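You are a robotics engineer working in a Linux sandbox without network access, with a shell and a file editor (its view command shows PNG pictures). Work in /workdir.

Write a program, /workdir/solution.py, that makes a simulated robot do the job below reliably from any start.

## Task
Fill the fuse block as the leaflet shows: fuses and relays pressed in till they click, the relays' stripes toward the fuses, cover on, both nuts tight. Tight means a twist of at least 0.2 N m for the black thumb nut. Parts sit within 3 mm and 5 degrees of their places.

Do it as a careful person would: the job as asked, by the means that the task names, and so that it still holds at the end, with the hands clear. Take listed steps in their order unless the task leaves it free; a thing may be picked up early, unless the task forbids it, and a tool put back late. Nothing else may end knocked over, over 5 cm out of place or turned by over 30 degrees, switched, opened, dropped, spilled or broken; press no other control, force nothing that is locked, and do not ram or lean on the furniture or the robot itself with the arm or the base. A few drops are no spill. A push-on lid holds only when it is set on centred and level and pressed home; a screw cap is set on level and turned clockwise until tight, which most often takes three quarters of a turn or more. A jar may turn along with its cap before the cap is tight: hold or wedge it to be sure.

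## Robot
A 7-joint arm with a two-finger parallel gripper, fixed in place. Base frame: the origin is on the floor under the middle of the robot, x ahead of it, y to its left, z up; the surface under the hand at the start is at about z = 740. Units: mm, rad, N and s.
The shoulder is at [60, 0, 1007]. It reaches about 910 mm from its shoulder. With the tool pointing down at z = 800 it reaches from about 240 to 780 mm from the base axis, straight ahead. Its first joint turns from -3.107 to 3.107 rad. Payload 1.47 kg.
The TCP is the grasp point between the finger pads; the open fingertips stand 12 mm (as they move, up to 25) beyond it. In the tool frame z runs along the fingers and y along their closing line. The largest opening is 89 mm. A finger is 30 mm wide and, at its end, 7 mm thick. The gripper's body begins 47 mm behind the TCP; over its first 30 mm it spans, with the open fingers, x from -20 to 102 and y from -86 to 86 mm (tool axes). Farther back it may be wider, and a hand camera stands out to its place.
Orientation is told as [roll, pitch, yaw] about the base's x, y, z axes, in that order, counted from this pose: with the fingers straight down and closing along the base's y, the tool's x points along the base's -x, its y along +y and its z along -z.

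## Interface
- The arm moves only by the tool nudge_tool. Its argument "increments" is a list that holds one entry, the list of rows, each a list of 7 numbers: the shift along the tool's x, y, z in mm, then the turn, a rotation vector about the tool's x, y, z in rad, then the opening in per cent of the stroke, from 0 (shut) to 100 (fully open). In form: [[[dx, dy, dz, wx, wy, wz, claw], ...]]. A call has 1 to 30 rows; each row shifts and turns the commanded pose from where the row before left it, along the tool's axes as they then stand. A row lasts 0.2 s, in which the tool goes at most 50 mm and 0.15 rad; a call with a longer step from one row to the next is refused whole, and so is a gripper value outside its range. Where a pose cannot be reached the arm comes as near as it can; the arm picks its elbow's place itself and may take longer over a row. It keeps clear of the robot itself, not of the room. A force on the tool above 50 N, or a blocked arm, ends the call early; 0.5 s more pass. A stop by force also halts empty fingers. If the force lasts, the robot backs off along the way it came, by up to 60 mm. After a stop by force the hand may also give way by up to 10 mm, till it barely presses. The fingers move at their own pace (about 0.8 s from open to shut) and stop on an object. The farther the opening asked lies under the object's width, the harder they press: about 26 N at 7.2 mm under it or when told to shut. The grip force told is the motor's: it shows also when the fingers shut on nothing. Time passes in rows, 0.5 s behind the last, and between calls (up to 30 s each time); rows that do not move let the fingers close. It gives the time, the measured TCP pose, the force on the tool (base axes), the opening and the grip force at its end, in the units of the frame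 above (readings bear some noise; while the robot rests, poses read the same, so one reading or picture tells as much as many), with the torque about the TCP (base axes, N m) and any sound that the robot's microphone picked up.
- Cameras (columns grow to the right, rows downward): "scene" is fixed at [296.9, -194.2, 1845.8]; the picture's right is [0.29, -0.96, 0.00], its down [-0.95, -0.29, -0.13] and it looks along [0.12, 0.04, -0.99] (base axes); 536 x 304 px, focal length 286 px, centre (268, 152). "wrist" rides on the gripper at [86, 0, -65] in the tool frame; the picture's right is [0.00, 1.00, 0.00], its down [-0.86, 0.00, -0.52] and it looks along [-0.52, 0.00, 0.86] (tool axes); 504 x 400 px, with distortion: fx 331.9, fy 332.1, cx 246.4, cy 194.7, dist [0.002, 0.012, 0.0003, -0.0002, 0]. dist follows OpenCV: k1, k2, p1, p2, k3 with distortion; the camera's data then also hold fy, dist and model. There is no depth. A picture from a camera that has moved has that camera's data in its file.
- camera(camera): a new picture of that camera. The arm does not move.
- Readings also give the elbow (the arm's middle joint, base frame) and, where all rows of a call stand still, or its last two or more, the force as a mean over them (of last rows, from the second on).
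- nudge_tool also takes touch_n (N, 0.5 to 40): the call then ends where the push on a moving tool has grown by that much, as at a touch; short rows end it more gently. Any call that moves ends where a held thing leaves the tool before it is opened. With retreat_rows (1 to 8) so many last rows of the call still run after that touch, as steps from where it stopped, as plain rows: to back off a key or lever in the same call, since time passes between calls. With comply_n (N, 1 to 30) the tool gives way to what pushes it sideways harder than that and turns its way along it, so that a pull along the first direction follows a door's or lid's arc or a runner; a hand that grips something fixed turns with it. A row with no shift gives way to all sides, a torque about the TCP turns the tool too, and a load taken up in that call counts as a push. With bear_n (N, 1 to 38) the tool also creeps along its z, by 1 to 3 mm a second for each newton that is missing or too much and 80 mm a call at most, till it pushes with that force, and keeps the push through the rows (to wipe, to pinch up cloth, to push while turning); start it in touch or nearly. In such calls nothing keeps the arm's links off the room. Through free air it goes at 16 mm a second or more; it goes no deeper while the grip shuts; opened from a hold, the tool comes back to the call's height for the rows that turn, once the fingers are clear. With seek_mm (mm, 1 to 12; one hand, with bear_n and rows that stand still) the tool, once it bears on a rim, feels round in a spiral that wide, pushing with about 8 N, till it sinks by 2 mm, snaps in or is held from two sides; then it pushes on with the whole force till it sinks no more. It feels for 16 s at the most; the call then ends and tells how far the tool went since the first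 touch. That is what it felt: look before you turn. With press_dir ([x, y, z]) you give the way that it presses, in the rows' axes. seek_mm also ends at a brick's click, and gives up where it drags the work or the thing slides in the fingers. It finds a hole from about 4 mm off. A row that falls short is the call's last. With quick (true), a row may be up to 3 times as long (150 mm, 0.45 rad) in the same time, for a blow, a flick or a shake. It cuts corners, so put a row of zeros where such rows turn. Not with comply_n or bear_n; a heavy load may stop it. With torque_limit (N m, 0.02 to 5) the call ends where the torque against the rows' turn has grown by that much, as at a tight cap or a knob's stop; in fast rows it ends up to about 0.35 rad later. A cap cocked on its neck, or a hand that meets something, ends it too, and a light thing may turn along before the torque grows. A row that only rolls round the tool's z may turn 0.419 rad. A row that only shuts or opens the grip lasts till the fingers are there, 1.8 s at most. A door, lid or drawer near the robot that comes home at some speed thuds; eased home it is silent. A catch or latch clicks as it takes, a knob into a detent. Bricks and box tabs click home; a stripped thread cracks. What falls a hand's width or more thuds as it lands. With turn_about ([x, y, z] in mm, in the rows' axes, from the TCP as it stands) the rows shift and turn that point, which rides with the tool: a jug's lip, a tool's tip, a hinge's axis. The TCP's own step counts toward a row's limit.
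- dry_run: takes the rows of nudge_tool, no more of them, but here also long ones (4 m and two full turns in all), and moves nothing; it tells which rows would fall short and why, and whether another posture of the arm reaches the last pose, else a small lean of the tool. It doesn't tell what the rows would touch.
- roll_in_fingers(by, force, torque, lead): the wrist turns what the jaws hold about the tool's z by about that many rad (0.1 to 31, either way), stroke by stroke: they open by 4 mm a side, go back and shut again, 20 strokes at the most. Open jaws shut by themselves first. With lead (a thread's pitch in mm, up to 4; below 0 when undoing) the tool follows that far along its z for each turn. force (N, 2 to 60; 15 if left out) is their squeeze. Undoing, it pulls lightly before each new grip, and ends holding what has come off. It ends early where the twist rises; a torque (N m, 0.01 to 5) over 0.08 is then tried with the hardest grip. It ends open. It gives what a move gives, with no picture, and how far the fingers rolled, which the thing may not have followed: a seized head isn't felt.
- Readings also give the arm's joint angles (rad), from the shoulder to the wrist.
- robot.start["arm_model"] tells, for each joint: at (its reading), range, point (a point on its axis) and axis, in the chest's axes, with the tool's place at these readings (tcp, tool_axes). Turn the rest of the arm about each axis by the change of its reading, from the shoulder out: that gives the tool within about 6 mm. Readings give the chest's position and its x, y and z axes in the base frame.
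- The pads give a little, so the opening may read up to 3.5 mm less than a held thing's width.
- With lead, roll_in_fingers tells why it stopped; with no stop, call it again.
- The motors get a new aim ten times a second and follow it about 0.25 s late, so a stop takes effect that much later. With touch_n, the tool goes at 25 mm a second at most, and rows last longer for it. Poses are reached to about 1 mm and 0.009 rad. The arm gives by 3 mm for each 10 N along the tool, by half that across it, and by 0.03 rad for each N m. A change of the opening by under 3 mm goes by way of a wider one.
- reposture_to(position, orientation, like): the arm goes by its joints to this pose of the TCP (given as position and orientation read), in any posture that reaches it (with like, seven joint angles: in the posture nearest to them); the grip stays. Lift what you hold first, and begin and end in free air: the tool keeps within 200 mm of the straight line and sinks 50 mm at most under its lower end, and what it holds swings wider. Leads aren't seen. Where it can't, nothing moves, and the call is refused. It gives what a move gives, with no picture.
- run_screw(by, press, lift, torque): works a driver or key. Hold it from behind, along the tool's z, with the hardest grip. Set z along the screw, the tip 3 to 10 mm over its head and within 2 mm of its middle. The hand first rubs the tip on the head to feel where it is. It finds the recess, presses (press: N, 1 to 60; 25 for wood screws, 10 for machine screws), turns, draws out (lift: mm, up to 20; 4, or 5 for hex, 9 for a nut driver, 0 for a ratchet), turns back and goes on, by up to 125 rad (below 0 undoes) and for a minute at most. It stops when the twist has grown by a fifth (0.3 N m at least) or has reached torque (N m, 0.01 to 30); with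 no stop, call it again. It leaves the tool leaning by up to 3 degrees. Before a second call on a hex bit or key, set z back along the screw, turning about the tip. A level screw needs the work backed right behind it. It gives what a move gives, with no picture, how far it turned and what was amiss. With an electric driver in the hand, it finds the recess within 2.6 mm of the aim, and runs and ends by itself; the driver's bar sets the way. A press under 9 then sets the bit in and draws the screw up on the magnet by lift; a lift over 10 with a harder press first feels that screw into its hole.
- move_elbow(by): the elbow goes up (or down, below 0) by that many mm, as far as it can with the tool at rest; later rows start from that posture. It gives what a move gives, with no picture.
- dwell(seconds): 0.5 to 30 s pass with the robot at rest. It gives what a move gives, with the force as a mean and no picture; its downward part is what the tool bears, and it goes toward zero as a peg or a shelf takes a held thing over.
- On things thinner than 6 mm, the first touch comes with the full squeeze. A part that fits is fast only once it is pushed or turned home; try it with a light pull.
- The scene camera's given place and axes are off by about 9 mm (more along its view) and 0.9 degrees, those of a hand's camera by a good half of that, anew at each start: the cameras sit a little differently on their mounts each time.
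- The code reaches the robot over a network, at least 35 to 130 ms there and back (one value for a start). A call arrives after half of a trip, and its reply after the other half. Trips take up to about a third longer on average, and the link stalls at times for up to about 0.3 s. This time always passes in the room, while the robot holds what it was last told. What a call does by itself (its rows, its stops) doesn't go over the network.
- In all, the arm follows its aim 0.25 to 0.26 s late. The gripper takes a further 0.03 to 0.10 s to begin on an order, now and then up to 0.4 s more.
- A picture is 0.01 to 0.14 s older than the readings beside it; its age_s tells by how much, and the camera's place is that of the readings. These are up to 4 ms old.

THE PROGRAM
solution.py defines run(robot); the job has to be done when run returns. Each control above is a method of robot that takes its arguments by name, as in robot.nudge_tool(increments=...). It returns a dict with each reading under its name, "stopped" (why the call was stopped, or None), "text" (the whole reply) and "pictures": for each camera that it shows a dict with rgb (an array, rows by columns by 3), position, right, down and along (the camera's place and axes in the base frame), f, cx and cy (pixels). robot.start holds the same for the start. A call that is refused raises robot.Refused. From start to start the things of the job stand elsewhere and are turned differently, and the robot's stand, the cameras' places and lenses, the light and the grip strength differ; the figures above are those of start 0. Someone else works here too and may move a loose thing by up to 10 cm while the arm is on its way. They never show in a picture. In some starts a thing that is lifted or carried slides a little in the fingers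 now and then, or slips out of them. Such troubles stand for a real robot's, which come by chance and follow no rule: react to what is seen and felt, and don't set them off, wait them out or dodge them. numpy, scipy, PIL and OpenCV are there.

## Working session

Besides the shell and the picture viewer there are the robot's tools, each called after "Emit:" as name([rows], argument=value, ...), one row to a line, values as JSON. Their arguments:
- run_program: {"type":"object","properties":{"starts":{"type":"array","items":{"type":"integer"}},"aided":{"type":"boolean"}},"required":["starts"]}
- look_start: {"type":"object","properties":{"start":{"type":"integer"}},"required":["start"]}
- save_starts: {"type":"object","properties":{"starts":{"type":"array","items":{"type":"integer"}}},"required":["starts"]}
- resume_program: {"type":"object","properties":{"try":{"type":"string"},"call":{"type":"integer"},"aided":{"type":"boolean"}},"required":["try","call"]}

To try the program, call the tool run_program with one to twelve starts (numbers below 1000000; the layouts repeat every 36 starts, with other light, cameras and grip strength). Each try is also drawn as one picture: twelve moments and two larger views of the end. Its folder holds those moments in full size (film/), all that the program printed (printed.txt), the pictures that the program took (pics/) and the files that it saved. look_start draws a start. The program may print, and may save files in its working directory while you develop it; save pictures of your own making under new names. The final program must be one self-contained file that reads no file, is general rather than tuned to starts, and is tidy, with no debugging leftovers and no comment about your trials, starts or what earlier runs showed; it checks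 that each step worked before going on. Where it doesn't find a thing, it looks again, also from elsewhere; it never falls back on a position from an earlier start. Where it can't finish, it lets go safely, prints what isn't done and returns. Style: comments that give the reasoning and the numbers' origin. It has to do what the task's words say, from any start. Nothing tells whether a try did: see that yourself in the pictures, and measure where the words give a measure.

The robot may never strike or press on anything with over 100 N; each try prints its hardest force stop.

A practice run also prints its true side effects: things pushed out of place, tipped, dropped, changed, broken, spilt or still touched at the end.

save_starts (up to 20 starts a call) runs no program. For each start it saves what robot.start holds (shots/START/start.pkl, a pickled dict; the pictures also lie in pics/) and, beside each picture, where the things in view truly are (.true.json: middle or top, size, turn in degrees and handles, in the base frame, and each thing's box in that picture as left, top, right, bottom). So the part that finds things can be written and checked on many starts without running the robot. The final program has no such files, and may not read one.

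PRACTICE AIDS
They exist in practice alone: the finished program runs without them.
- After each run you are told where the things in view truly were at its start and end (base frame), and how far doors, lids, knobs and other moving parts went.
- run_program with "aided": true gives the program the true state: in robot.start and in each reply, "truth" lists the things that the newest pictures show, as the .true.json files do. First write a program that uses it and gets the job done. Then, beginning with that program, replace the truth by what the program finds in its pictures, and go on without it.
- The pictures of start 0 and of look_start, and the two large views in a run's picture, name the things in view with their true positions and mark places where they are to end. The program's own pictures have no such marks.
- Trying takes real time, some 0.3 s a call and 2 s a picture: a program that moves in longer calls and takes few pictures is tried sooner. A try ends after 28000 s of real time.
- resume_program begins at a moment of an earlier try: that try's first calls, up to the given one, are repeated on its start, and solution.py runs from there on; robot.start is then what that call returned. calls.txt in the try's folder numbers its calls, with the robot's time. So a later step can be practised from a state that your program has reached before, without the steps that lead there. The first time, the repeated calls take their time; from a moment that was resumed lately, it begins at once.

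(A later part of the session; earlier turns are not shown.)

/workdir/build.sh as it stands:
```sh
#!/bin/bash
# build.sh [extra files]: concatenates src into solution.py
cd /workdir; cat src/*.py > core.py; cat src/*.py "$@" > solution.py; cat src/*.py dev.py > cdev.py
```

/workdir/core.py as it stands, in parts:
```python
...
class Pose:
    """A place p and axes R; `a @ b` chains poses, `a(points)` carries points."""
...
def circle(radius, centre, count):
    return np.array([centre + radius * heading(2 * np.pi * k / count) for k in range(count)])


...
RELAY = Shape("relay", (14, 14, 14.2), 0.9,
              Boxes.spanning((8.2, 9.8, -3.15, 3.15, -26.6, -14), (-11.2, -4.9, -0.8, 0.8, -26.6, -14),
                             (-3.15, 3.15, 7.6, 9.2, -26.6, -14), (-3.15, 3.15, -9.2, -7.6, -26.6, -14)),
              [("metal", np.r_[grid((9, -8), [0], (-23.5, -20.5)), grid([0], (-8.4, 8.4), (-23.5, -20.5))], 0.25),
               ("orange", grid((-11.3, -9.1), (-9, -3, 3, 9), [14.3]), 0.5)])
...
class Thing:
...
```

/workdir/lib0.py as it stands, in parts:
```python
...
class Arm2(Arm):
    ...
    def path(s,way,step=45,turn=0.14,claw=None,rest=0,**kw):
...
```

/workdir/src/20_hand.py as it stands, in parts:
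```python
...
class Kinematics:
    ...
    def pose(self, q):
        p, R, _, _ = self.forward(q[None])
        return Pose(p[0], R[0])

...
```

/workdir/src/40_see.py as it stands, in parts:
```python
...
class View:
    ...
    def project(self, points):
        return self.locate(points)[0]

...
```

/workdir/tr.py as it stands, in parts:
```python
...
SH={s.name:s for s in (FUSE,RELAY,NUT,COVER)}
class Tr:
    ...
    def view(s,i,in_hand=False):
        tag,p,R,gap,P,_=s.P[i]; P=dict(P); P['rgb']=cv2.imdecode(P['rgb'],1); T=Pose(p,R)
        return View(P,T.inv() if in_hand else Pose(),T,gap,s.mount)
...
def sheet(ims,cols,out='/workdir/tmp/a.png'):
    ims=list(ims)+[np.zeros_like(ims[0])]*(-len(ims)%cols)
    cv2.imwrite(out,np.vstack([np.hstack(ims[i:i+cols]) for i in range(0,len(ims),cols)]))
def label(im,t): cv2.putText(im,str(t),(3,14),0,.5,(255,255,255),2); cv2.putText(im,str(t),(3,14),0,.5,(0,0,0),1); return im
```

Emit:
run_program(starts=[145,146,148,149,150,151,152,153,154,155,157,161], aided=true)

```text
start 145: the program ran to its end; ended at 2334 s after 1429 calls; force stops 0; side effects: none; picture: runs/037_start145/film.png
truly, at the start (base frame, mm): clear cover middle [624.0, 160.0, 763.0], turned -128.0 degrees; black relay middle [647.0, -583.0, 760.0], turned -108.0 degrees; blue relay middle [431.0, -170.0, 760.0], turned -55.0 degrees; black relay middle [480.0, -386.0, 760.0], turned -107.0 degrees; white relay middle [399.0, -431.0, 760.0], turned 176.0 degrees; green blade fuse middle [712.0, -364.0, 744.0], turned 122.0 degrees; yellow blade fuse middle [527.0, -229.0, 744.0], turned 89.0 degrees; red blade fuse middle [576.0, -316.0, 749.0], turned 93.0 degrees; orange blade fuse middle [480.0, -294.0, 744.0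], turned 166.0 degrees; blue blade fuse middle [374.0, -493.0, 744.0], turned -173.0 degrees; yellow blade fuse middle [639.0, -318.0, 749.0], turned 90.0 degrees; orange blade fuse middle [513.0, -510.0, 744.0], turned -60.0 degrees; green blade fuse middle [535.0, -638.0, 744.0], turned -130.0 degrees; black thumb nut middle [514.0, -55.0, 747.0], turned 156.0 degrees; black thumb nut middle [709.0, -181.0, 747.0], turned -147.0 degrees
truly, at the end (base frame, mm): clear cover middle [620.0, -169.0, 805.0], turned 90.0 degrees; black relay middle [647.0, -191.0, 782.0], turned -90.0 degrees; blue relay middle [647.0, -149.0, 782.0], turned -90.0 degrees; black relay middle [647.0, -107.0, 782.0], turned -90.0 degrees; white relay middle [647.0, -233.0, 782.0], turned -90.0 degrees; green blade fuse middle [593.0, -100.0, 778.0], turned -90.0 degrees; yellow blade fuse middle [594.0, -120.0, 778.0], turned -90.0 degrees; red blade fuse middle [594.0, -140.0, 779.0], turned -90.0 degrees; orange blade fuse middle [593.0, -160.0, 778.0], turned -90.0 degrees; blue blade fuse middle [594.0, -180.0, 778.0], turned -90.0 degrees; yellow blade fuse middle [594.0, -200.0, 778.0], turned -90.0 degrees; orange blade fuse middle [593.0, -220.0, 778.0], turned 90.0 degrees; green blade fuse middle [593.0, -240.0, 778.0], turned -90.0 degrees; black thumb nut middle [620.0, -266.0, 817.0], turned 83.0 degrees; black thumb nut middle [620.0, -74.0, 817.0], turned 11.0 degrees
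All parts clicked, the cover is on and both nuts are tight.

start 146: the program ran to its end; ended at 2401 s after 1428 calls; force stops 0; side effects: none; picture: runs/037_start146/film.png
truly, at the start (base frame, mm): clear cover middle [359.0, 661.0, 763.0], turned -50.0 degrees; black relay middle [516.0, 153.0, 760.0], turned 110.0 degrees; blue relay middle [861.0, 353.0, 760.0], turned -1.0 degrees; black relay middle [622.0, 78.0, 760.0], turned 11.0 degrees; white relay middle [627.0, 481.0, 760.0], turned 101.0 degrees; green blade fuse middle [494.0, 258.0, 744.0], turned 109.0 degrees; yellow blade fuse middle [660.0, 360.0, 751.0], turned 135.0 degrees; red blade fuse middle [565.0, 278.0, 749.0], turned -158.0 degrees; orange blade fuse middle [653.0, 223.0, 762.0], turned 134.0 degrees; blue blade fuse middle [445.0, 131.0, 744.0], turned 139.0 degrees; yellow blade fuse middle [771.0, 349.0, 744.0], turned -67.0 degrees; orange blade fuse middle [567.0, 239.0, 744.0], turned -146.0 degrees; green blade fuse middle [613.0, 152.0, 744.0], turned 152.0 degrees; black thumb nut middle [428.0, 335.0, 747.0], turned -17.0 degrees; black thumb nut middle [241.0, 626.0, 747.0], turned -122.0 degrees
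truly, at the end (base frame, mm): clear cover middle [523.0, 424.0, 805.0], turned -45.0 degrees; black relay middle [498.0, 488.0, 782.0], turned -45.0 degrees; blue relay middle [528.0, 459.0, 782.0], turned -45.0 degrees; black relay middle [557.0, 429.0, 782.0], turned -45.0 degrees; white relay middle [587.0, 399.0, 782.0], turned -45.0 degrees; green blade fuse middle [455.0, 455.0, 779.0], turned 135.0 degrees; yellow blade fuse middle [469.0, 441.0, 778.0], turned 135.0 degrees; red blade fuse middle [483.0, 427.0, 778.0], turned -45.0 degrees; orange blade fuse middle [540.0, 370.0, 779.0], turned 135.0 degrees; blue blade fuse middle [511.0, 399.0, 778.0], turned -45.0 degrees; yellow blade fuse middle [525.0, 384.0, 779.0], turned 135.0 degrees; orange blade fuse middle [497.0, 412.0, 779.0], turned -45.0 degrees; green blade fuse middle [554.0, 356.0, 778.0], turned 135.0 degrees; black thumb nut middle [455.0, 492.0, 817.0], turned -30.0 degrees; black thumb nut middle [591.0, 357.0, 817.0], turned 12.0 degrees
the cover: it slipped out of the fingers
the cover: it slipped out of the fingers
the second nut: the black nut is no longer where it was
the second nut: it slipped out of the fingers
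All parts clicked, the cover is on and both nuts are tight.

start 148: the program ran to its end; ended at 2096 s after 1314 calls; force stops 0; side effects: none; picture: runs/037_start148/film.png
truly, at the start (base frame, mm): clear cover middle [644.0, 351.0, 763.0], turned 167.0 degrees; black relay middle [468.0, -396.0, 760.0], turned 38.0 degrees; blue relay middle [602.0, -496.0, 760.0], turned -86.0 degrees; black relay middle [496.0, -95.0, 760.0], turned -19.0 degrees; white relay middle [417.0, -101.0, 760.0], turned 107.0 degrees; green blade fuse middle [711.0, -347.0, 744.0], turned -10.0 degrees; yellow blade fuse middle [740.0, -82.0, 744.0], turned -62.0 degrees; red blade fuse middle [500.0, -446.0, 744.0], turned 0.0 degrees; orange blade fuse middle [595.0, -445.0, 744.0], turned 1.0 degrees; blue blade fuse middle [384.0, -160.0, 744.0], turned -15.0 degrees; yellow blade fuse middle [738.0, -282.0, 744.0], turned -15.0 degrees; orange blade fuse middle [813.0, -410.0, 744.0], turned -25.0 degrees; green blade fuse middle [478.0, 15.0, 744.0], turned 116.0 degrees; black thumb nut middle [522.0, 111.0, 747.0], turned -91.0 degrees; black thumb nut middle [715.0, 123.0, 747.0], turned 76.0 degrees
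truly, at the end (base frame, mm): clear cover middle [621.0, -19.0, 805.0], turned 90.0 degrees; black relay middle [647.0, -41.0, 782.0], turned -90.0 degrees; blue relay middle [647.0, 1.0, 782.0], turned -90.0 degrees; black relay middle [647.0, 43.0, 782.0], turned -90.0 degrees; white relay middle [647.0, -83.0, 782.0], turned -90.0 degrees; green blade fuse middle [593.0, -90.0, 779.0], turned 90.0 degrees; yellow blade fuse middle [593.0, 30.0, 779.0], turned 90.0 degrees; red blade fuse middle [594.0, 10.0, 778.0], turned 90.0 degrees; orange blade fuse middle [594.0, -10.0, 778.0], turned 90.0 degrees; blue blade fuse middle [593.0, -30.0, 778.0], turned 90.0 degrees; yellow blade fuse middle [593.0, -50.0, 778.0], turned 90.0 degrees; orange blade fuse middle [593.0, -70.0, 778.0], turned 90.0 degrees; green blade fuse middle [594.0, 50.0, 778.0], turned 90.0 degrees; black thumb nut middle [620.0, 76.0, 817.0], turned -133.0 degrees; black thumb nut middle [620.0, -116.0, 817.0], turned 24.0 degrees
All parts clicked, the cover is on and both nuts are tight.

start 149: the program ran to its end; ended at 2044 s after 1300 calls; force stops 0; side effects: none; picture: runs/037_start149/film.png
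truly, at the start (base frame, mm): clear cover middle [407.0, 176.0, 763.0], turned 3.0 degrees; black relay middle [485.0, -111.0, 760.0], turned -117.0 degrees; blue relay middle [523.0, -382.0, 760.0], turned 1.0 degrees; black relay middle [719.0, -199.0, 760.0], turned -67.0 degrees; white relay middle [769.0, -355.0, 760.0], turned -20.0 degrees; green blade fuse middle [557.0, -192.0, 753.0], turned 0.0 degrees; yellow blade fuse middle [385.0, -176.0, 744.0], turned 87.0 degrees; red blade fuse middle [424.0, -259.0, 744.0], turned -134.0 degrees; orange blade fuse middle [686.0, -210.0, 747.0], turned 128.0 degrees; blue blade fuse middle [600.0, -518.0, 744.0], turned -56.0 degrees; yellow blade fuse middle [717.0, -41.0, 744.0], turned -162.0 degrees; orange blade fuse middle [723.0, -498.0, 744.0], turned -17.0 degrees; green blade fuse middle [743.0, -145.0, 744.0], turned -85.0 degrees; black thumb nut middle [431.0, -131.0, 747.0], turned -5.0 degrees; black thumb nut middle [457.0, 49.0, 747.0], turned -41.0 degrees
truly, at the end (base frame, mm): clear cover middle [621.0, -69.0, 805.0], turned -90.0 degrees; black relay middle [647.0, -7.0, 782.0], turned -90.0 degrees; blue relay middle [647.0, -49.0, 782.0], turned -90.0 degrees; black relay middle [647.0, -91.0, 782.0], turned -90.0 degrees; white relay middle [647.0, -133.0, 782.0], turned -90.0 degrees; green blade fuse middle [593.0, 0.0, 778.0], turned 90.0 degrees; yellow blade fuse middle [594.0, -100.0, 778.0], turned 90.0 degrees; red blade fuse middle [593.0, -40.0, 778.0], turned 90.0 degrees; orange blade fuse middle [594.0, -60.0, 778.0], turned 90.0 degrees; blue blade fuse middle [593.0, -80.0, 778.0], turned 90.0 degrees; yellow blade fuse middle [593.0, -20.0, 778.0], turned 90.0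 degrees; orange blade fuse middle [593.0, -120.0, 779.0], turned 90.0 degrees; green blade fuse middle [594.0, -140.0, 778.0], turned 90.0 degrees; black thumb nut middle [620.0, 26.0, 817.0], turned -11.0 degrees; black thumb nut middle [620.0, -166.0, 817.0], turned -86.0 degrees
All parts clicked, the cover is on and both nuts are tight.

start 150: the program ran to its end; ended at 1993 s after 1238 calls; force stops 0; side effects: none; picture: runs/037_start150/film.png
truly, at the start (base frame, mm): clear cover middle [648.0, 323.0, 763.0], turned -109.0 degrees; black relay middle [457.0, -93.0, 760.0], turned -177.0 degrees; blue relay middle [459.0, -215.0, 760.0], turned 141.0 degrees; black relay middle [691.0, -64.0, 760.0], turned -29.0 degrees; white relay middle [741.0, -262.0, 760.0], turned -50.0 degrees; green blade fuse middle [692.0, -186.0, 744.0], turned 34.0 degrees; yellow blade fuse middle [507.0, -458.0, 744.0], turned -125.0 degrees; red blade fuse middle [506.0, -393.0, 744.0], turned 121.0 degrees; orange blade fuse middle [430.0, 14.0, 744.0], turned 56.0 degrees; blue blade fuse middle [393.0, -202.0, 744.0], turned 7.0 degrees; yellow blade fuse middle [728.0, -379.0, 744.0], turned -165.0 degrees; orange blade fuse middle [472.0, 65.0, 744.0], turned 97.0 degrees; green blade fuse middle [676.0, 71.0, 744.0], turned 34.0 degrees; black thumb nut middle [420.0, 152.0, 747.0], turned 146.0 degrees; black thumb nut middle [424.0, 306.0, 747.0], turned 153.0 degrees
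truly, at the end (base frame, mm): clear cover middle [570.0, 29.0, 805.0], turned -90.0 degrees; black relay middle [597.0, 9.0, 782.0], turned -90.0 degrees; blue relay middle [597.0, 51.0, 782.0], turned -90.0 degrees; black relay middle [597.0, 93.0, 782.0], turned -90.0 degrees; white relay middle [597.0, -33.0, 782.0], turned -90.0 degrees; green blade fuse middle [544.0, -40.0, 778.0], turned 90.0 degrees; yellow blade fuse middle [543.0, 0.0, 779.0], turned 90.0 degrees; red blade fuse middle [544.0, 60.0, 778.0], turned 90.0 degrees; orange blade fuse middle [544.0, -20.0, 778.0], turned 90.0 degrees; blue blade fuse middle [544.0, 20.0, 778.0], turned 90.0 degrees; yellow blade fuse middle [543.0, 80.0, 779.0], turned 90.0 degrees; orange blade fuse middle [543.0, 40.0, 779.0], turned -90.0 degrees; green blade fuse middle [543.0, 100.0, 778.0], turned 90.0 degrees; black thumb nut middle [570.0, 126.0, 817.0], turned 104.0 degrees; black thumb nut middle [570.0, -66.0, 817.0], turned 79.0 degrees
All parts clicked, the cover is on and both nuts are tight.

start 151: the program ran to its end; ended at 2025 s after 1356 calls; force stops 0; side effects: none; picture: runs/037_start151/film.png
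truly, at the start (base frame, mm): clear cover middle [676.0, -251.0, 763.0], turned 45.0 degrees; black relay middle [167.0, -602.0, 760.0], turned -48.0 degrees; blue relay middle [510.0, -601.0, 760.0], turned 2.0 degrees; black relay middle [403.0, -305.0, 760.0], turned 27.0 degrees; white relay middle [589.0, -546.0, 760.0], turned 68.0 degrees; green blade fuse middle [420.0, -664.0, 744.0], turned -44.0 degrees; yellow blade fuse middle [213.0, -456.0, 744.0], turned -147.0 degrees; red blade fuse middle [382.0, -710.0, 744.0], turned -71.0 degrees; blue blade fuse middle [415.0, -580.0, 748.0], turned 45.0 degrees; yellow blade fuse middle [470.0, -636.0, 744.0], turned 47.0 degrees; orange blade fuse middle [243.0, -558.0, 744.0], turned 108.0 degrees; green blade fuse middle [123.0, -655.0, 744.0], turned 121.0 degrees; black thumb nut middle [399.0, -187.0, 747.0], turned 108.0 degrees; black thumb nut middle [504.0, -262.0, 747.0], turned -50.0 degrees
truly, at the end (base frame, mm): clear cover middle [494.0, -453.0, 805.0], turned -135.0 degrees; black relay middle [499.0, -487.0, 782.0], turned -135.0 degrees; blue relay middle [529.0, -457.0, 782.0], turned -135.0 degrees; black relay middle [559.0, -427.0, 782.0], turned -135.0 degrees; white relay middle [470.0, -516.0, 782.0], turned -135.0 degrees; green blade fuse middle [526.0, -384.0, 778.0], turned 45.0 degrees; yellow blade fuse middle [455.0, -455.0, 779.0], turned -135.0 degrees; red blade fuse middle [498.0, -412.0, 778.0], turned -135.0 degrees; orange blade fuse middle [483.0, -427.0, 779.0], turned 45.0 degrees; blue blade fuse middle [469.0, -441.0, 778.0], turned 45.0 degrees; yellow blade fuse middle [512.0, -398.0, 778.0], turned 45.0 degrees; orange blade fuse middle [441.0, -469.0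, 778.0], turned 45.0 degrees; green blade fuse middle [427.0, -483.0, 778.0], turned 45.0 degrees; black thumb nut middle [427.0, -520.0, 817.0], turned 68.0 degrees; black thumb nut middle [563.0, -385.0, 817.0], turned -99.0 degrees
All parts clicked, the cover is on and both nuts are tight.

start 152: the program ran to its end; ended at 2200 s after 1369 calls; force stops 0; side effects: none; picture: runs/037_start152/film.png
truly, at the start (base frame, mm): clear cover middle [648.0, 235.0, 763.0], turned 90.0 degrees; black relay middle [434.0, -433.0, 760.0], turned 139.0 degrees; blue relay middle [361.0, -171.0, 760.0], turned -23.0 degrees; black relay middle [446.0, -129.0, 760.0], turned -132.0 degrees; white relay middle [665.0, -412.0, 754.0], turned -109.0 degrees; green blade fuse middle [305.0, -110.0, 744.0], turned -8.0 degrees; yellow blade fuse middle [608.0, -214.0, 749.0], turned 90.0 degrees; red blade fuse middle [602.0, -485.0, 744.0], turned 40.0 degrees; orange blade fuse middle [470.0, -375.0, 744.0], turned -90.0 degrees; blue blade fuse middle [717.0, -382.0, 744.0], turned -63.0 degrees; yellow blade fuse middle [425.0, -227.0, 744.0], turned 111.0 degrees; orange blade fuse middle [680.0, -112.0, 744.0], turned -34.0 degrees; green blade fuse middle [420.0, -494.0, 744.0], turned -153.0 degrees; black thumb nut middle [397.0, -1.0, 747.0], turned -71.0 degrees; black thumb nut middle [525.0, 118.0, 747.0], turned -20.0 degrees
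truly, at the end (base frame, mm): clear cover middle [570.0, -71.0, 805.0], turned -90.0 degrees; black relay middle [597.0, -91.0, 782.0], turned -90.0 degrees; blue relay middle [597.0, -49.0, 782.0], turned -90.0 degrees; black relay middle [597.0, -7.0, 781.0], turned -90.0 degrees; white relay middle [597.0, -133.0, 782.0], turned -90.0 degrees; green blade fuse middle [543.0, 0.0, 778.0], turned 90.0 degrees; yellow blade fuse middle [544.0, -20.0, 778.0], turned 90.0 degrees; red blade fuse middle [544.0, -40.0, 778.0], turned 90.0 degrees; orange blade fuse middle [543.0, -120.0, 778.0], turned 90.0 degrees; blue blade fuse middle [543.0, -80.0, 778.0], turned 90.0 degrees; yellow blade fuse middle [543.0, -100.0, 779.0], turned 90.0 degrees; orange blade fuse middle [543.0, -60.0, 779.0], turned 90.0 degrees; green blade fuse middle [544.0, -140.0, 778.0], turned 90.0 degrees; black thumb nut middle [570.0, 26.0, 817.0], turned -94.0 degrees; black thumb nut middle [570.0, -166.0, 817.0], turned -59.0 degrees
fuse F3: no free way there
All parts clicked, the cover is on and both nuts are tight.

start 153: the program ran to its end; ended at 2167 s after 1271 calls; force stops 0; side effects: none; picture: runs/037_start153/film.png
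truly, at the start (base frame, mm): clear cover middle [587.0, 175.0, 763.0], turned 177.0 degrees; black relay middle [522.0, -95.0, 760.0], turned 144.0 degrees; blue relay middle [512.0, -501.0, 760.0], turned 94.0 degrees; black relay middle [490.0, -310.0, 754.0], turned -138.0 degrees; white relay middle [735.0, -216.0, 754.0], turned 73.0 degrees; green blade fuse middle [386.0, -391.0, 744.0], turned -73.0 degrees; yellow blade fuse middle [510.0, -193.0, 744.0], turned 37.0 degrees; red blade fuse middle [562.0, -528.0, 744.0], turned 174.0 degrees; orange blade fuse middle [404.0, -325.0, 744.0], turned -163.0 degrees; blue blade fuse middle [448.0, -189.0, 744.0], turned 137.0 degrees; yellow blade fuse middle [694.0, -282.0, 744.0], turned -118.0 degrees; orange blade fuse middle [707.0, -354.0, 744.0], turned -153.0 degrees; green blade fuse middle [644.0, -506.0, 744.0], turned -167.0 degrees; black thumb nut middle [463.0, -125.0, 747.0], turned 32.0 degrees; black thumb nut middle [605.0, 292.0, 747.0], turned -99.0 degrees
truly, at the end (base frame, mm): clear cover middle [620.0, -69.0, 805.0], turned 90.0 degrees; black relay middle [647.0, -7.0, 782.0], turned -90.0 degrees; blue relay middle [647.0, -49.0, 782.0], turned -90.0 degrees; black relay middle [647.0, -91.0, 782.0], turned -90.0 degrees; white relay middle [647.0, -133.0, 782.0], turned -90.0 degrees; green blade fuse middle [593.0, 0.0, 779.0], turned 90.0 degrees; yellow blade fuse middle [594.0, -20.0, 778.0], turned 90.0 degrees; red blade fuse middle [593.0, -40.0, 778.0], turned 90.0 degrees; orange blade fuse middle [594.0, -120.0, 778.0], turned 90.0 degrees; blue blade fuse middle [594.0, -80.0, 778.0], turned 90.0 degrees; yellow blade fuse middle [593.0, -100.0, 778.0], turned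 90.0 degrees; orange blade fuse middle [594.0, -60.0, 778.0], turned 90.0 degrees; green blade fuse middle [594.0, -140.0, 778.0], turned 90.0 degrees; black thumb nut middle [620.0, 26.0, 817.0], turned -14.0 degrees; black thumb nut middle [620.0, -166.0, 817.0], turned 175.0 degrees
All parts clicked, the cover is on and both nuts are tight.

start 154: the program ran to its end; ended at 1985 s after 1271 calls; force stops 0; side effects: none; picture: runs/037_start154/film.png
truly, at the start (base frame, mm): clear cover middle [591.0, 514.0, 763.0], turned -83.0 degrees; black relay middle [678.0, 24.0, 760.0], turned -41.0 degrees; blue relay middle [387.0, -122.0, 760.0], turned -99.0 degrees; black relay middle [467.0, 23.0, 760.0], turned -155.0 degrees; white relay middle [438.0, 149.0, 760.0], turned -115.0 degrees; green blade fuse middle [701.0, 99.0, 744.0], turned -159.0 degrees; yellow blade fuse middle [761.0, -56.0, 744.0], turned 144.0 degrees; red blade fuse middle [573.0, -175.0, 744.0], turned 129.0 degrees; orange blade fuse middle [649.0, 109.0, 748.0], turned 172.0 degrees; blue blade fuse middle [409.0, -18.0, 744.0], turned 171.0 degrees; yellow blade fuse middle [682.0, 175.0, 744.0], turned -65.0 degrees; orange blade fuse middle [689.0, -190.0, 744.0], turned -15.0 degrees; green blade fuse middle [439.0, -88.0, 744.0], turned -89.0 degrees; black thumb nut middle [414.0, 226.0, 747.0], turned 168.0 degrees; black thumb nut middle [351.0, 413.0, 747.0], turned 110.0 degrees
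truly, at the end (base frame, mm): clear cover middle [571.0, 229.0, 805.0], turned 90.0 degrees; black relay middle [597.0, 209.0, 782.0], turned -90.0 degrees; blue relay middle [597.0, 251.0, 782.0], turned -90.0 degrees; black relay middle [597.0, 293.0, 782.0], turned -90.0 degrees; white relay middle [597.0, 167.0, 782.0], turned -90.0 degrees; green blade fuse middle [544.0, 300.0, 779.0], turned 90.0 degrees; yellow blade fuse middle [544.0, 200.0, 778.0], turned 90.0 degrees; red blade fuse middle [544.0, 260.0, 778.0], turned -90.0 degrees; orange blade fuse middle [544.0, 240.0, 779.0], turned 90.0 degrees; blue blade fuse middle [544.0, 220.0, 778.0], turned 90.0 degrees; yellow blade fuse middle [544.0, 280.0, 778.0], turned 90.0 degrees; orange blade fuse middle [544.0, 180.0, 778.0], turned 90.0 degrees; green blade fuse middle [544.0, 160.0, 778.0], turned -90.0 degrees; black thumb nut middle [570.0, 326.0, 817.0], turned 141.0 degrees; black thumb nut middle [570.0, 134.0, 817.0], turned 40.0 degrees
All parts clicked, the cover is on and both nuts are tight.

start 155: the program ran to its end; ended at 1048 s after 666 calls; force stops 0; side effects: none; picture: runs/037_start155/film.png
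truly, at the start (base frame, mm): clear cover middle [691.0, 345.0, 763.0], turned -159.0 degrees; black relay middle [722.0, -81.0, 760.0], turned 103.0 degrees; blue relay middle [567.0, -165.0, 760.0], turned 110.0 degrees; black relay middle [687.0, -456.0, 754.0], turned 36.0 degrees; white relay middle [712.0, -358.0, 754.0], turned -82.0 degrees; green blade fuse middle [618.0, -485.0, 744.0], turned 178.0 degrees; yellow blade fuse middle [496.0, -152.0, 744.0], turned 149.0 degrees; red blade fuse middle [426.0, -309.0, 744.0], turned 17.0 degrees; orange blade fuse middle [558.0, -453.0, 744.0], turned 16.0 degrees; blue blade fuse middle [712.0, -259.0, 744.0], turned -133.0 degrees; yellow blade fuse middle [743.0, -163.0, 744.0], turned -148.0 degrees; orange blade fuse middle [372.0, -108.0, 744.0], turned 123.0 degrees; green blade fuse middle [480.0, -41.0, 744.0], turned 59.0 degrees; black thumb nut middle [756.0, 28.0, 747.0], turned -103.0 degrees; black thumb nut middle [610.0, 186.0, 747.0], turned -57.0 degrees
truly, at the end (base frame, mm): 
relay K4: something is in the hand's way
relay K4: no free way there
relay K4: something is in the hand's way
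relay K4: something is in the hand's way
relay K4: something is in the hand's way
relay K4: something is in the hand's way
relay K4: something is in the hand's way
relay K4: something is in the hand's way
relay K4: something is in the hand's way
relay K4: something is in the hand's way
Stopped: relay K4 could not be fitted.
Not done: relay K4, fuse F1, fuse F2, fuse F3, fuse F4, fuse F5, fuse F6, fuse F7, fuse F8, the cover, the first nut, the second nut

start 157: the program ran to its end; ended at 1990 s after 1231 calls; force stops 0; side effects: none; picture: runs/037_start157/film.png
truly, at the start (base frame, mm): clear cover middle [661.0, 362.0, 763.0], turned 109.0 degrees; black relay middle [423.0, -357.0, 760.0], turned -155.0 degrees; blue relay middle [336.0, -164.0, 760.0], turned -41.0 degrees; black relay middle [481.0, -406.0, 754.0], turned 148.0 degrees; white relay middle [396.0, 86.0, 760.0], turned -22.0 degrees; green blade fuse middle [295.0, -5.0, 744.0], turned 7.0 degrees; yellow blade fuse middle [395.0, -182.0, 744.0], turned 109.0 degrees; red blade fuse middle [438.0, -244.0, 744.0], turned -87.0 degrees; orange blade fuse middle [426.0, -100.0, 744.0], turned 157.0 degrees; blue blade fuse middle [732.0, -73.0, 744.0], turned -94.0 degrees; yellow blade fuse middle [500.0, -51.0, 750.0], turned 0.0 degrees; orange blade fuse middle [733.0, -357.0, 744.0], turned 108.0 degrees; green blade fuse middle [720.0, 39.0, 744.0], turned 144.0 degrees; black thumb nut middle [386.0, 183.0, 747.0], turned 62.0 degrees; black thumb nut middle [349.0, 296.0, 747.0], turned 58.0 degrees
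truly, at the end (base frame, mm): clear cover middle [570.0, 30.0, 805.0], turned 90.0 degrees; black relay middle [597.0, 93.0, 782.0], turned -90.0 degrees; blue relay middle [597.0, 51.0, 782.0], turned -90.0 degrees; black relay middle [597.0, 9.0, 782.0], turned -90.0 degrees; white relay middle [597.0, -33.0, 782.0], turned -90.0 degrees; green blade fuse middle [543.0, -40.0, 779.0], turned 90.0 degrees; yellow blade fuse middle [544.0, 0.0, 778.0], turned 90.0 degrees; red blade fuse middle [544.0, 60.0, 778.0], turned 90.0 degrees; orange blade fuse middle [543.0, 40.0, 778.0], turned 90.0 degrees; blue blade fuse middle [543.0, 20.0, 778.0], turned 90.0 degrees; yellow blade fuse middle [543.0, 80.0, 778.0], turned 90.0 degrees; orange blade fuse middle [543.0, -20.0, 778.0], turned 90.0 degrees; green blade fuse middle [543.0, 100.0, 778.0], turned 90.0 degrees; black thumb nut middle [570.0, 126.0, 817.0], turned -20.0 degrees; black thumb nut middle [570.0, -66.0, 817.0], turned -23.0 degrees
All parts clicked, the cover is on and both nuts are tight.

start 161: the program ran to its end; ended at 2152 s after 1322 calls; force stops 0; side effects: none; picture: runs/037_start161/film.png
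truly, at the start (base frame, mm): clear cover middle [721.0, 479.0, 763.0], turned -144.0 degrees; black relay middle [441.0, 113.0, 760.0], turned -119.0 degrees; blue relay middle [617.0, -326.0, 760.0], turned -88.0 degrees; black relay middle [363.0, 20.0, 760.0], turned 51.0 degrees; white relay middle [469.0, -222.0, 760.0], turned 74.0 degrees; green blade fuse middle [670.0, -144.0, 744.0], turned -28.0 degrees; yellow blade fuse middle [694.0, 110.0, 744.0], turned 111.0 degrees; red blade fuse middle [498.0, 29.0, 749.0], turned 0.0 degrees; orange blade fuse middle [706.0, -25.0, 744.0], turned -3.0 degrees; blue blade fuse middle [720.0, -242.0, 744.0], turned 52.0 degrees; yellow blade fuse middle [436.0, 182.0, 744.0], turned 11.0 degrees; orange blade fuse middle [427.0, -145.0, 744.0], turned -162.0 degrees; green blade fuse middle [635.0, -25.0, 744.0], turned 30.0 degrees; black thumb nut middle [555.0, 403.0, 747.0], turned 171.0 degrees; black thumb nut middle [406.0, 400.0, 747.0], turned 30.0 degrees
truly, at the end (base frame, mm): clear cover middle [570.0, 131.0, 805.0], turned -90.0 degrees; black relay middle [597.0, 193.0, 782.0], turned -90.0 degrees; blue relay middle [597.0, 151.0, 782.0], turned -90.0 degrees; black relay middle [597.0, 109.0, 782.0], turned -90.0 degrees; white relay middle [597.0, 67.0, 782.0], turned -90.0 degrees; green blade fuse middle [544.0, 60.0, 778.0], turned 90.0 degrees; yellow blade fuse middle [544.0, 180.0, 778.0], turned 90.0 degrees; red blade fuse middle [543.0, 160.0, 778.0], turned 90.0 degrees; orange blade fuse middle [544.0, 140.0, 778.0], turned -90.0 degrees; blue blade fuse middle [543.0, 120.0, 779.0], turned 90.0 degrees; yellow blade fuse middle [544.0, 100.0, 778.0], turned 90.0 degrees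; orange blade fuse middle [543.0, 80.0, 779.0], turned -90.0 degrees; green blade fuse middle [543.0, 200.0, 778.0], turned 90.0 degrees; black thumb nut middle [570.0, 226.0, 817.0], turned 148.0 degrees; black thumb nut middle [570.0, 34.0, 817.0], turned -43.0 degrees
fuse F7: the fingers missed the orange fuse
All parts clicked, the cover is on and both nuts are tight.
```

```bash
cd /workdir; sed -n '/== relay K3/,$p' runs/037_start155/trace.txt | cut -c1-150 | head -75
```

```text
 233 == relay K3 t=234
 239  measure #33+2 black relay [ 689.2 -461.6  754.6] d [-0.3  0.1  0. ] zax 0.00 g0.72 
 243  plan table w28 -25>-25 A549 c0.6 [ 413.  -418.8  754.6]
 251     touch3 [ 0.1  0.3 -0.5] free  
 253   pick #36 hover 0.80/1.00 e [ 0.5 -0.3 -0.2] gap 28.2 true-held [-0.1  0.6 -0. ] tilt 90
 259   hold #37  true-held [-0.9 -1.1  0.1] tilt 90
 261     touch2 [-0.2  0.7  0. ]   
 267  measure #38+2 black relay [ 411.8 -418.3  754.6] d [-1.2  0.5  0. ] zax 0.00 g0.85 
 268  plan table w28 45>-45 A505 c0.7 [ 413.  -418.8  767.2]
 274     touch3 [-0.1 -0.5  0.6] free  
 276   pick #41 hover 0.80/1.00 e [ 0.  -0.6  0.7] gap 27.9 true-held [-0.2 -1.5 -0.2] tilt 90
 283   hold #42  true-held [-1.2 -1.1  0.5] tilt 0
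 286     touch2 [ 0.3  0.9 -0.3]   
 292  measure #43+2 black relay [ 413.  -418.   767.2] d [0.  0.7 0. ] zax 1.00 g0.88 
 293  plan place w28 0>0 A560 c0.4 [646.2 -41.9 788.7]
 298     touch3 [ 0.4 -0.2  0.5] free  
 299   pick #46 hover 0.98/1.00 e [ 0.4 -0.1  0.4] gap 28.3 true-held [ 1.4 -1.  -0.7] tilt 0
 303   hold #47  true-held [ 1.6  0.  -0.6] tilt 0
 306     touch4 [0.6 0.  5.7]   
 308     touch3 [0.5 0.6 6.1]   
 310     touch27 [1.3 0.4 3.6]   
 312     touch36 [ 0.6 -0.  -0. ]  snap 
 313 == relay K4 t=370
 319  measure #48+2 white relay [ 716.8 -360.4  754.6] d [ 0.5 -0.1  0. ] zax -1.00 g0.66 
 325  plan table w28 58>-32 A398 c1.3 [ 413.  -418.8  754.6]
 332     touch3 [-0.   0.1 -0.2] free  
 333   pick #51 hover 0.57/1.00 e [-0.  -0.  -0.1] gap 28.0 true-held [-7.7 -1.3 -0.7] tilt 90
 341   hold #52  true-held [-8.5 -1.1 -1.4] tilt 180
 343     touch2 [-0.1  0.9  0.8]   
 350  measure #53+2 white relay [ 411.7 -418.3  754.6] d [-1.3  0.5  0. ] zax -1.00 g0.80 
 355  plan table w40 rough 58>-51 A27 c3.9 [ 413.  -418.8  754.6]
 365     touch5 [ 1.1 -0.4 28.2]   
 365   TROUBLE something is in the hand's way
 365   recover gap 46.0 [ 395.6 -395.2  794.9]
 372  measure #56+2 white relay [ 417.7 -419.7  754.8] d [ 6.  -1.4  0.2] zax -1.00 g0.73 
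 379  plan table w39 rough 45>-55 A16 c4.4 [ 413.  -418.8  754.6]
 381   TROUBLE no free way there
 381   recover gap 46.2 [ 438.8 -389.9  844.8]
 388  measure #58+2 white relay [ 417.6 -419.6  754.8] d [-0.   0.1  0. ] zax -1.00 g0.80 
 397  plan shove -43 [0.4 0.9 0. ] 30.0 
 403     touch3 [-0.1  0.4 -1.1] free  
 404     touch8 [12.1 28.4  0. ] free  
 411  measure #60+2 white relay [ 417.6 -420.1  754.8] d [-11.7 -28.8   0. ] zax -1.00 g0.78 
 420  plan shove -43 [-1.  0.  0.] 29.999999999999996 
 427     touch3 [-0.1 -0.1  0.2] free  
 427     touch8 [-29.8   0.6  -0.9] free  
 433  measure #62+2 white relay [ 417.7 -420.   754.8] d [29.8  0.2  0. ] zax -1.00 g0.79 
 442  plan shove -43 [-0.9 -0.4  0. ] 30.0 
 448     touch3 [0.1 0.3 0.2] free  
 448     touch8 [-29.  -11.8   0.4] free  
 456  measure #64+2 white relay [ 417.8 -419.6  754.8] d [29.2 12.4  0. ] zax -1.00 g0.71 
 467  plan shove -43 [-0.9  0.4  0. ] 30.0 
 475     touch3 [-0.2 -0.3 -1.1] free  
 476     touch8 [-26.4  11.2  -0.8] free  
 484  measure #66+2 white relay [ 417.8 -419.6  754.8] d [ 26.4 -11.    0. ] zax -1.00 g0.73 
 487  plan table w39 rough 58>-46 A18 c4.2 [ 413.  -418.8  754.6]
 492     touch5 [ 0.1  0.5 27.8]   
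 492   TROUBLE something is in the hand's way
 492   recover gap 46.4 [ 399.6 -438.9  794.6]
 498  measure #69+2 white relay [ 418.9 -421.2  756.4] d [ 1.1 -1.6  1.7] zax -1.00 g0.86 
 503  plan table w39 rough 58>-47 A20 c3.7 [ 413.  -418.8  754.6]
 508     touch5 [ 0.5  0.1 25.8]   
 508   TROUBLE something is in the hand's way
 508   recover gap 46.0 [ 437.6 -401.2  792.6]
 515  measure #72+2 white relay [ 414.2 -417.3  756.3] d [-4.7  4.  -0.1] zax -1.00 g0.84 
 525  plan shove -43 [0. 1. 0.] 29.999999999999996 
 531     touch3 [0.3 0.3 0.9] free  
 532     touch8 [-0.4 30.5  0.2] free  
 540  measure #74+2 white relay [ 414.2 -417.3  754.8] d [ -0.  -30.2  -1.6] zax -1.00 g0.76 
 550  plan shove -43 [-0.9 -0.4  0. ] 30.0 
 558     touch3 [0.  0.1 0.3] free  
 559     touch8 [-27.4 -12.3   0.3] free  
 566  measure #76+2 white relay [ 414.2 -416.8  754.8] d [27.8 11.9  0. ] zax -1.00 g0.69 
 575  plan shove -43 [0.4 0.9 0. ] 30.0 
 585     touch3 [-0.1 -0.  -0.4] free  
```

View /workdir/runs/037_start155/film.png

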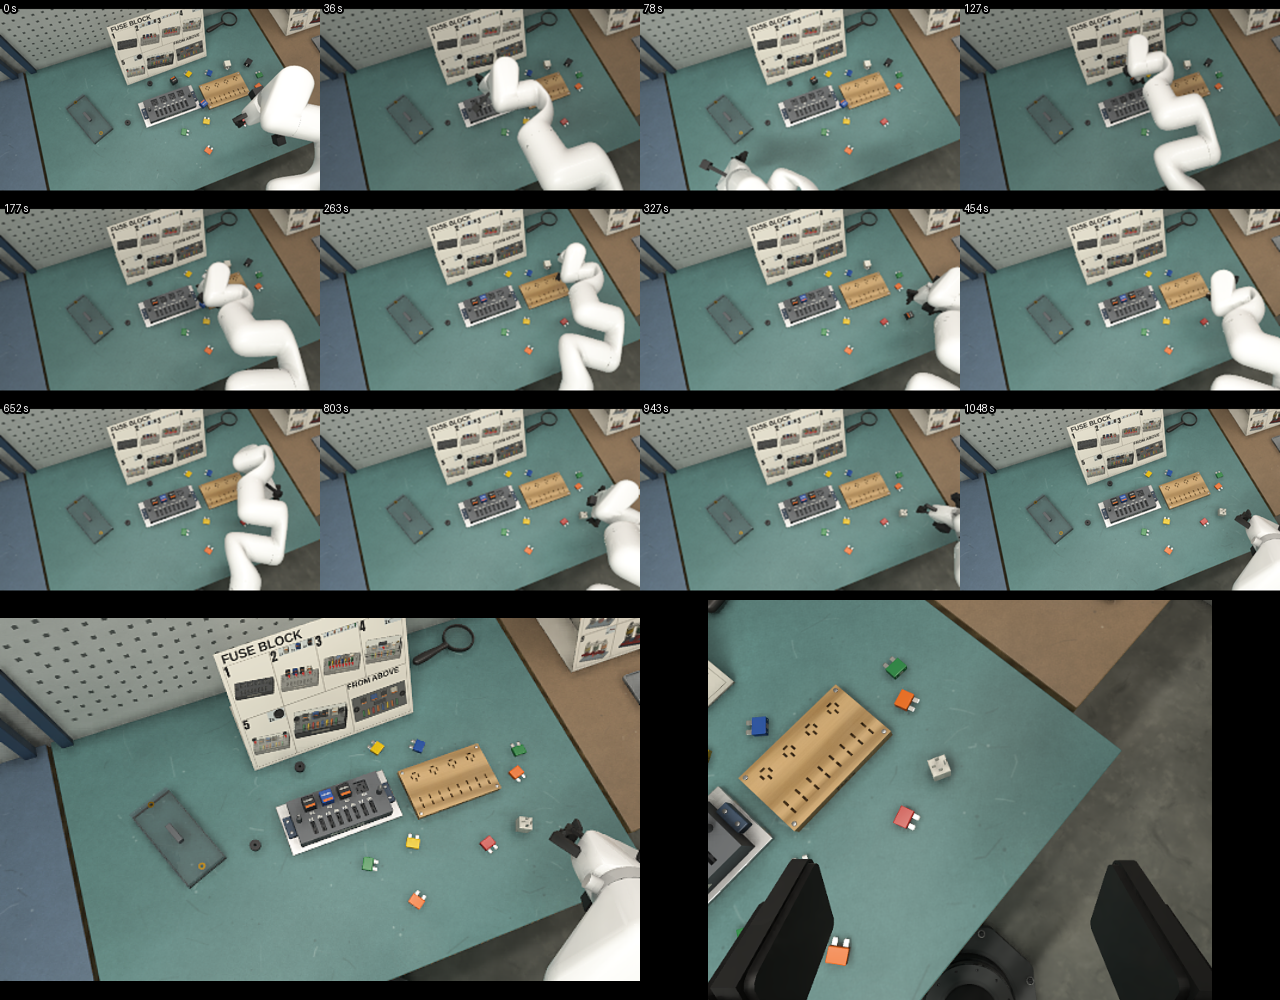

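```bash
cd /workdir; ./build.sh; cat > tmp/v2.py <<'E'
import sys; sys.path.insert(0,'/workdir'); sys.path.insert(0,'/workdir/tmp')
from tr import *
np.set_printoptions(suppress=True,precision=2)
ims=[]; T=Tr('037_start155')
for pics in ((48,49,50,51,52),(53,54,55,56,57)):
    e=[e for e in T.E if e[0]=='plan' and e[1]['n']==pics[2]][0]; th=Thing(SH[e[2][0]],e[2][1],Pose(e[2][2],e[2][3]))
    print(th.pose.p, th.pose.R)
    for i in pics:
        v=T.view(i); t=[t for t in T.P[i][5] if t['name']=='white relay'][0]; c=v.project(np.array(t['centre'])); im=cv2.getRectSubPix(v.rgb,(110,110),tuple(map(float,c))); im=cv2.resize(im,None,fx=2.3,fy=2.3,interpolation=cv2.INTER_CUBIC)[...,::-1].copy()
        for p in v.project(th.pose(RELAY.corners)): cv2.circle(im,tuple(np.int32((p-c+55)*2.3)),1,(255,0,255),-1)
        ims.append(label(im,i))
        print(i,{k:t[k] for k in t if k not in('box','handles','size')})
sheet(ims,5)
E
python tmp/v2.py; head -30 tmp/pl2.py
```

```text
[ 716.77 -360.39  754.55] [[-0.23 -0.97 -0.  ]
 [-0.97  0.23 -0.  ]
 [ 0.   -0.   -1.  ]]
48 {'name': 'white relay', 'centre': [712.0, -358.0, 754.0], 'yaw': -82.0, 'tilt': 90, 'foot_top_z': [740.0, 768.0]}
49 {'name': 'white relay', 'centre': [712.0, -358.0, 754.0], 'yaw': -82.0, 'tilt': 90, 'foot_top_z': [740.0, 768.0]}
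50 {'name': 'white relay', 'centre': [712.0, -358.0, 754.0], 'yaw': -82.0, 'tilt': 90, 'foot_top_z': [740.0, 768.0]}
51 {'name': 'white relay', 'centre': [712.0, -359.0, 754.0], 'yaw': -40.0, 'tilt': 90, 'foot_top_z': [740.0, 768.0]}
52 {'name': 'white relay', 'centre': [413.0, -418.0, 813.0], 'yaw': -50.0, 'tilt': 180, 'foot_top_z': [793.0, 834.0]}
[ 411.68 -418.28  754.55] [[-0.76 -0.65 -0.  ]
 [-0.65  0.76 -0.  ]
 [-0.    0.   -1.  ]]
53 {'name': 'white relay', 'centre': [413.0, -418.0, 760.0], 'yaw': -50.0, 'tilt': 180, 'foot_top_z': [740.0, 781.0]}
54 {'name': 'white relay', 'centre': [413.0, -418.0, 760.0], 'yaw': -50.0, 'tilt': 180, 'foot_top_z': [740.0, 781.0]}
55 {'name': 'white relay', 'centre': [413.0, -418.0, 760.0], 'yaw': -50.0, 'tilt': 180, 'foot_top_z': [740.0, 781.0]}
56 {'name': 'white relay', 'centre': [419.0, -419.0, 760.0], 'yaw': -46.0, 'tilt': 180, 'foot_top_z': [740.0, 781.0]}
57 {'name': 'white relay', 'centre': [419.0, -419.0, 760.0], 'yaw': -46.0, 'tilt': 180, 'foot_top_z': [740.0, 781.0]}
import sys,glob; sys.path.insert(0,'/workdir'); sys.path.insert(0,'/workdir/tmp')
from tr import *
import cdev
from fake import Fake
def tilt(T): return int(round(np.degrees(np.arccos(np.clip(-T.R[2,2],-1,1)))*(1 if T.R[2,0]>-.01 else -1)))
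def mid(t):
    c=t.shape.corners; return t.pose((c.min(0)+c.max(0))/2)
def setup(k):
    """k<36: old datasets; else newest traced run of that start"""
    if k<36:
        import pl; return pl.setup(k)+(None,)
    T=Tr(sorted(glob.glob(f'/workdir/runs/*_start{k}'))[0].split('/')[-1]); b=T.bench([e for e in T.E if e[0]=='survey'][0][1])
    f=Fake(k%36,cdev); f.start=dict(T.start); return b,Planner(Pilot(Arm(f),b),b),T
def detect(b,T):
    n=[e for e in T.E if e[0]=='survey'][0][1]['n']; tr={}
    for p in T.P[:n]:
        for t in p[5] or []: tr[(t['name'],*np.round(t['centre'][:2]))]=t
    left=[t for t in tr.values() if t['name'].split()[-1] in('fuse','relay','nut','cover')]; out=[]
    for th in b.things:
        m=[t for t in left if t['name'].endswith(th.shape.name) and (t['name'].startswith(th.paint.split()[-1]) or th.shape is COVER) and np.linalg.norm(mid(th)-t['centre'])<8]
        if m:
            left.remove(m[0]); e=mid(th)-m[0]['centre']; a=np.degrees(np.arccos(np.clip(th.pose.R[2,2],-1,1)))
            if abs(a-m[0]['tilt'])>5 or np.abs(e).max()>3: out.append('%s e%s tilt %d/%d'%(th,e.round(1),a,m[0]['tilt']))
        else: out.append('FALSE %s %s'%(th,mid(th).round()))
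    return out+['MISSING %s %s %d'%(t['name'],t['centre'],t['tilt']) for t in left]
def describe(mv):
    if not hasattr(mv,'grips'): return 'push(%d %s x%s L%d z%.1f)'%(tilt(mv.tool),mv.way.round(1)[:2],mv.tool.R[:2,0].round(1),mv.length,(mv.tool(hand_points(0,7)))[:,2].min())
    g=mv.grips; return '%s(w%.0f%s%s %d>%d A%d c%.1f)'%(mv.purpose,g.width,'' if g.firm else ' rough',' tight' if g.opening<g.width+5 else '',tilt(mv.tool),tilt(mv.end),g.area(*stacked([mv.tool]))[0],mv.cost)
if __name__=='__main__':
  for k in eval(sys.argv[1]):
```

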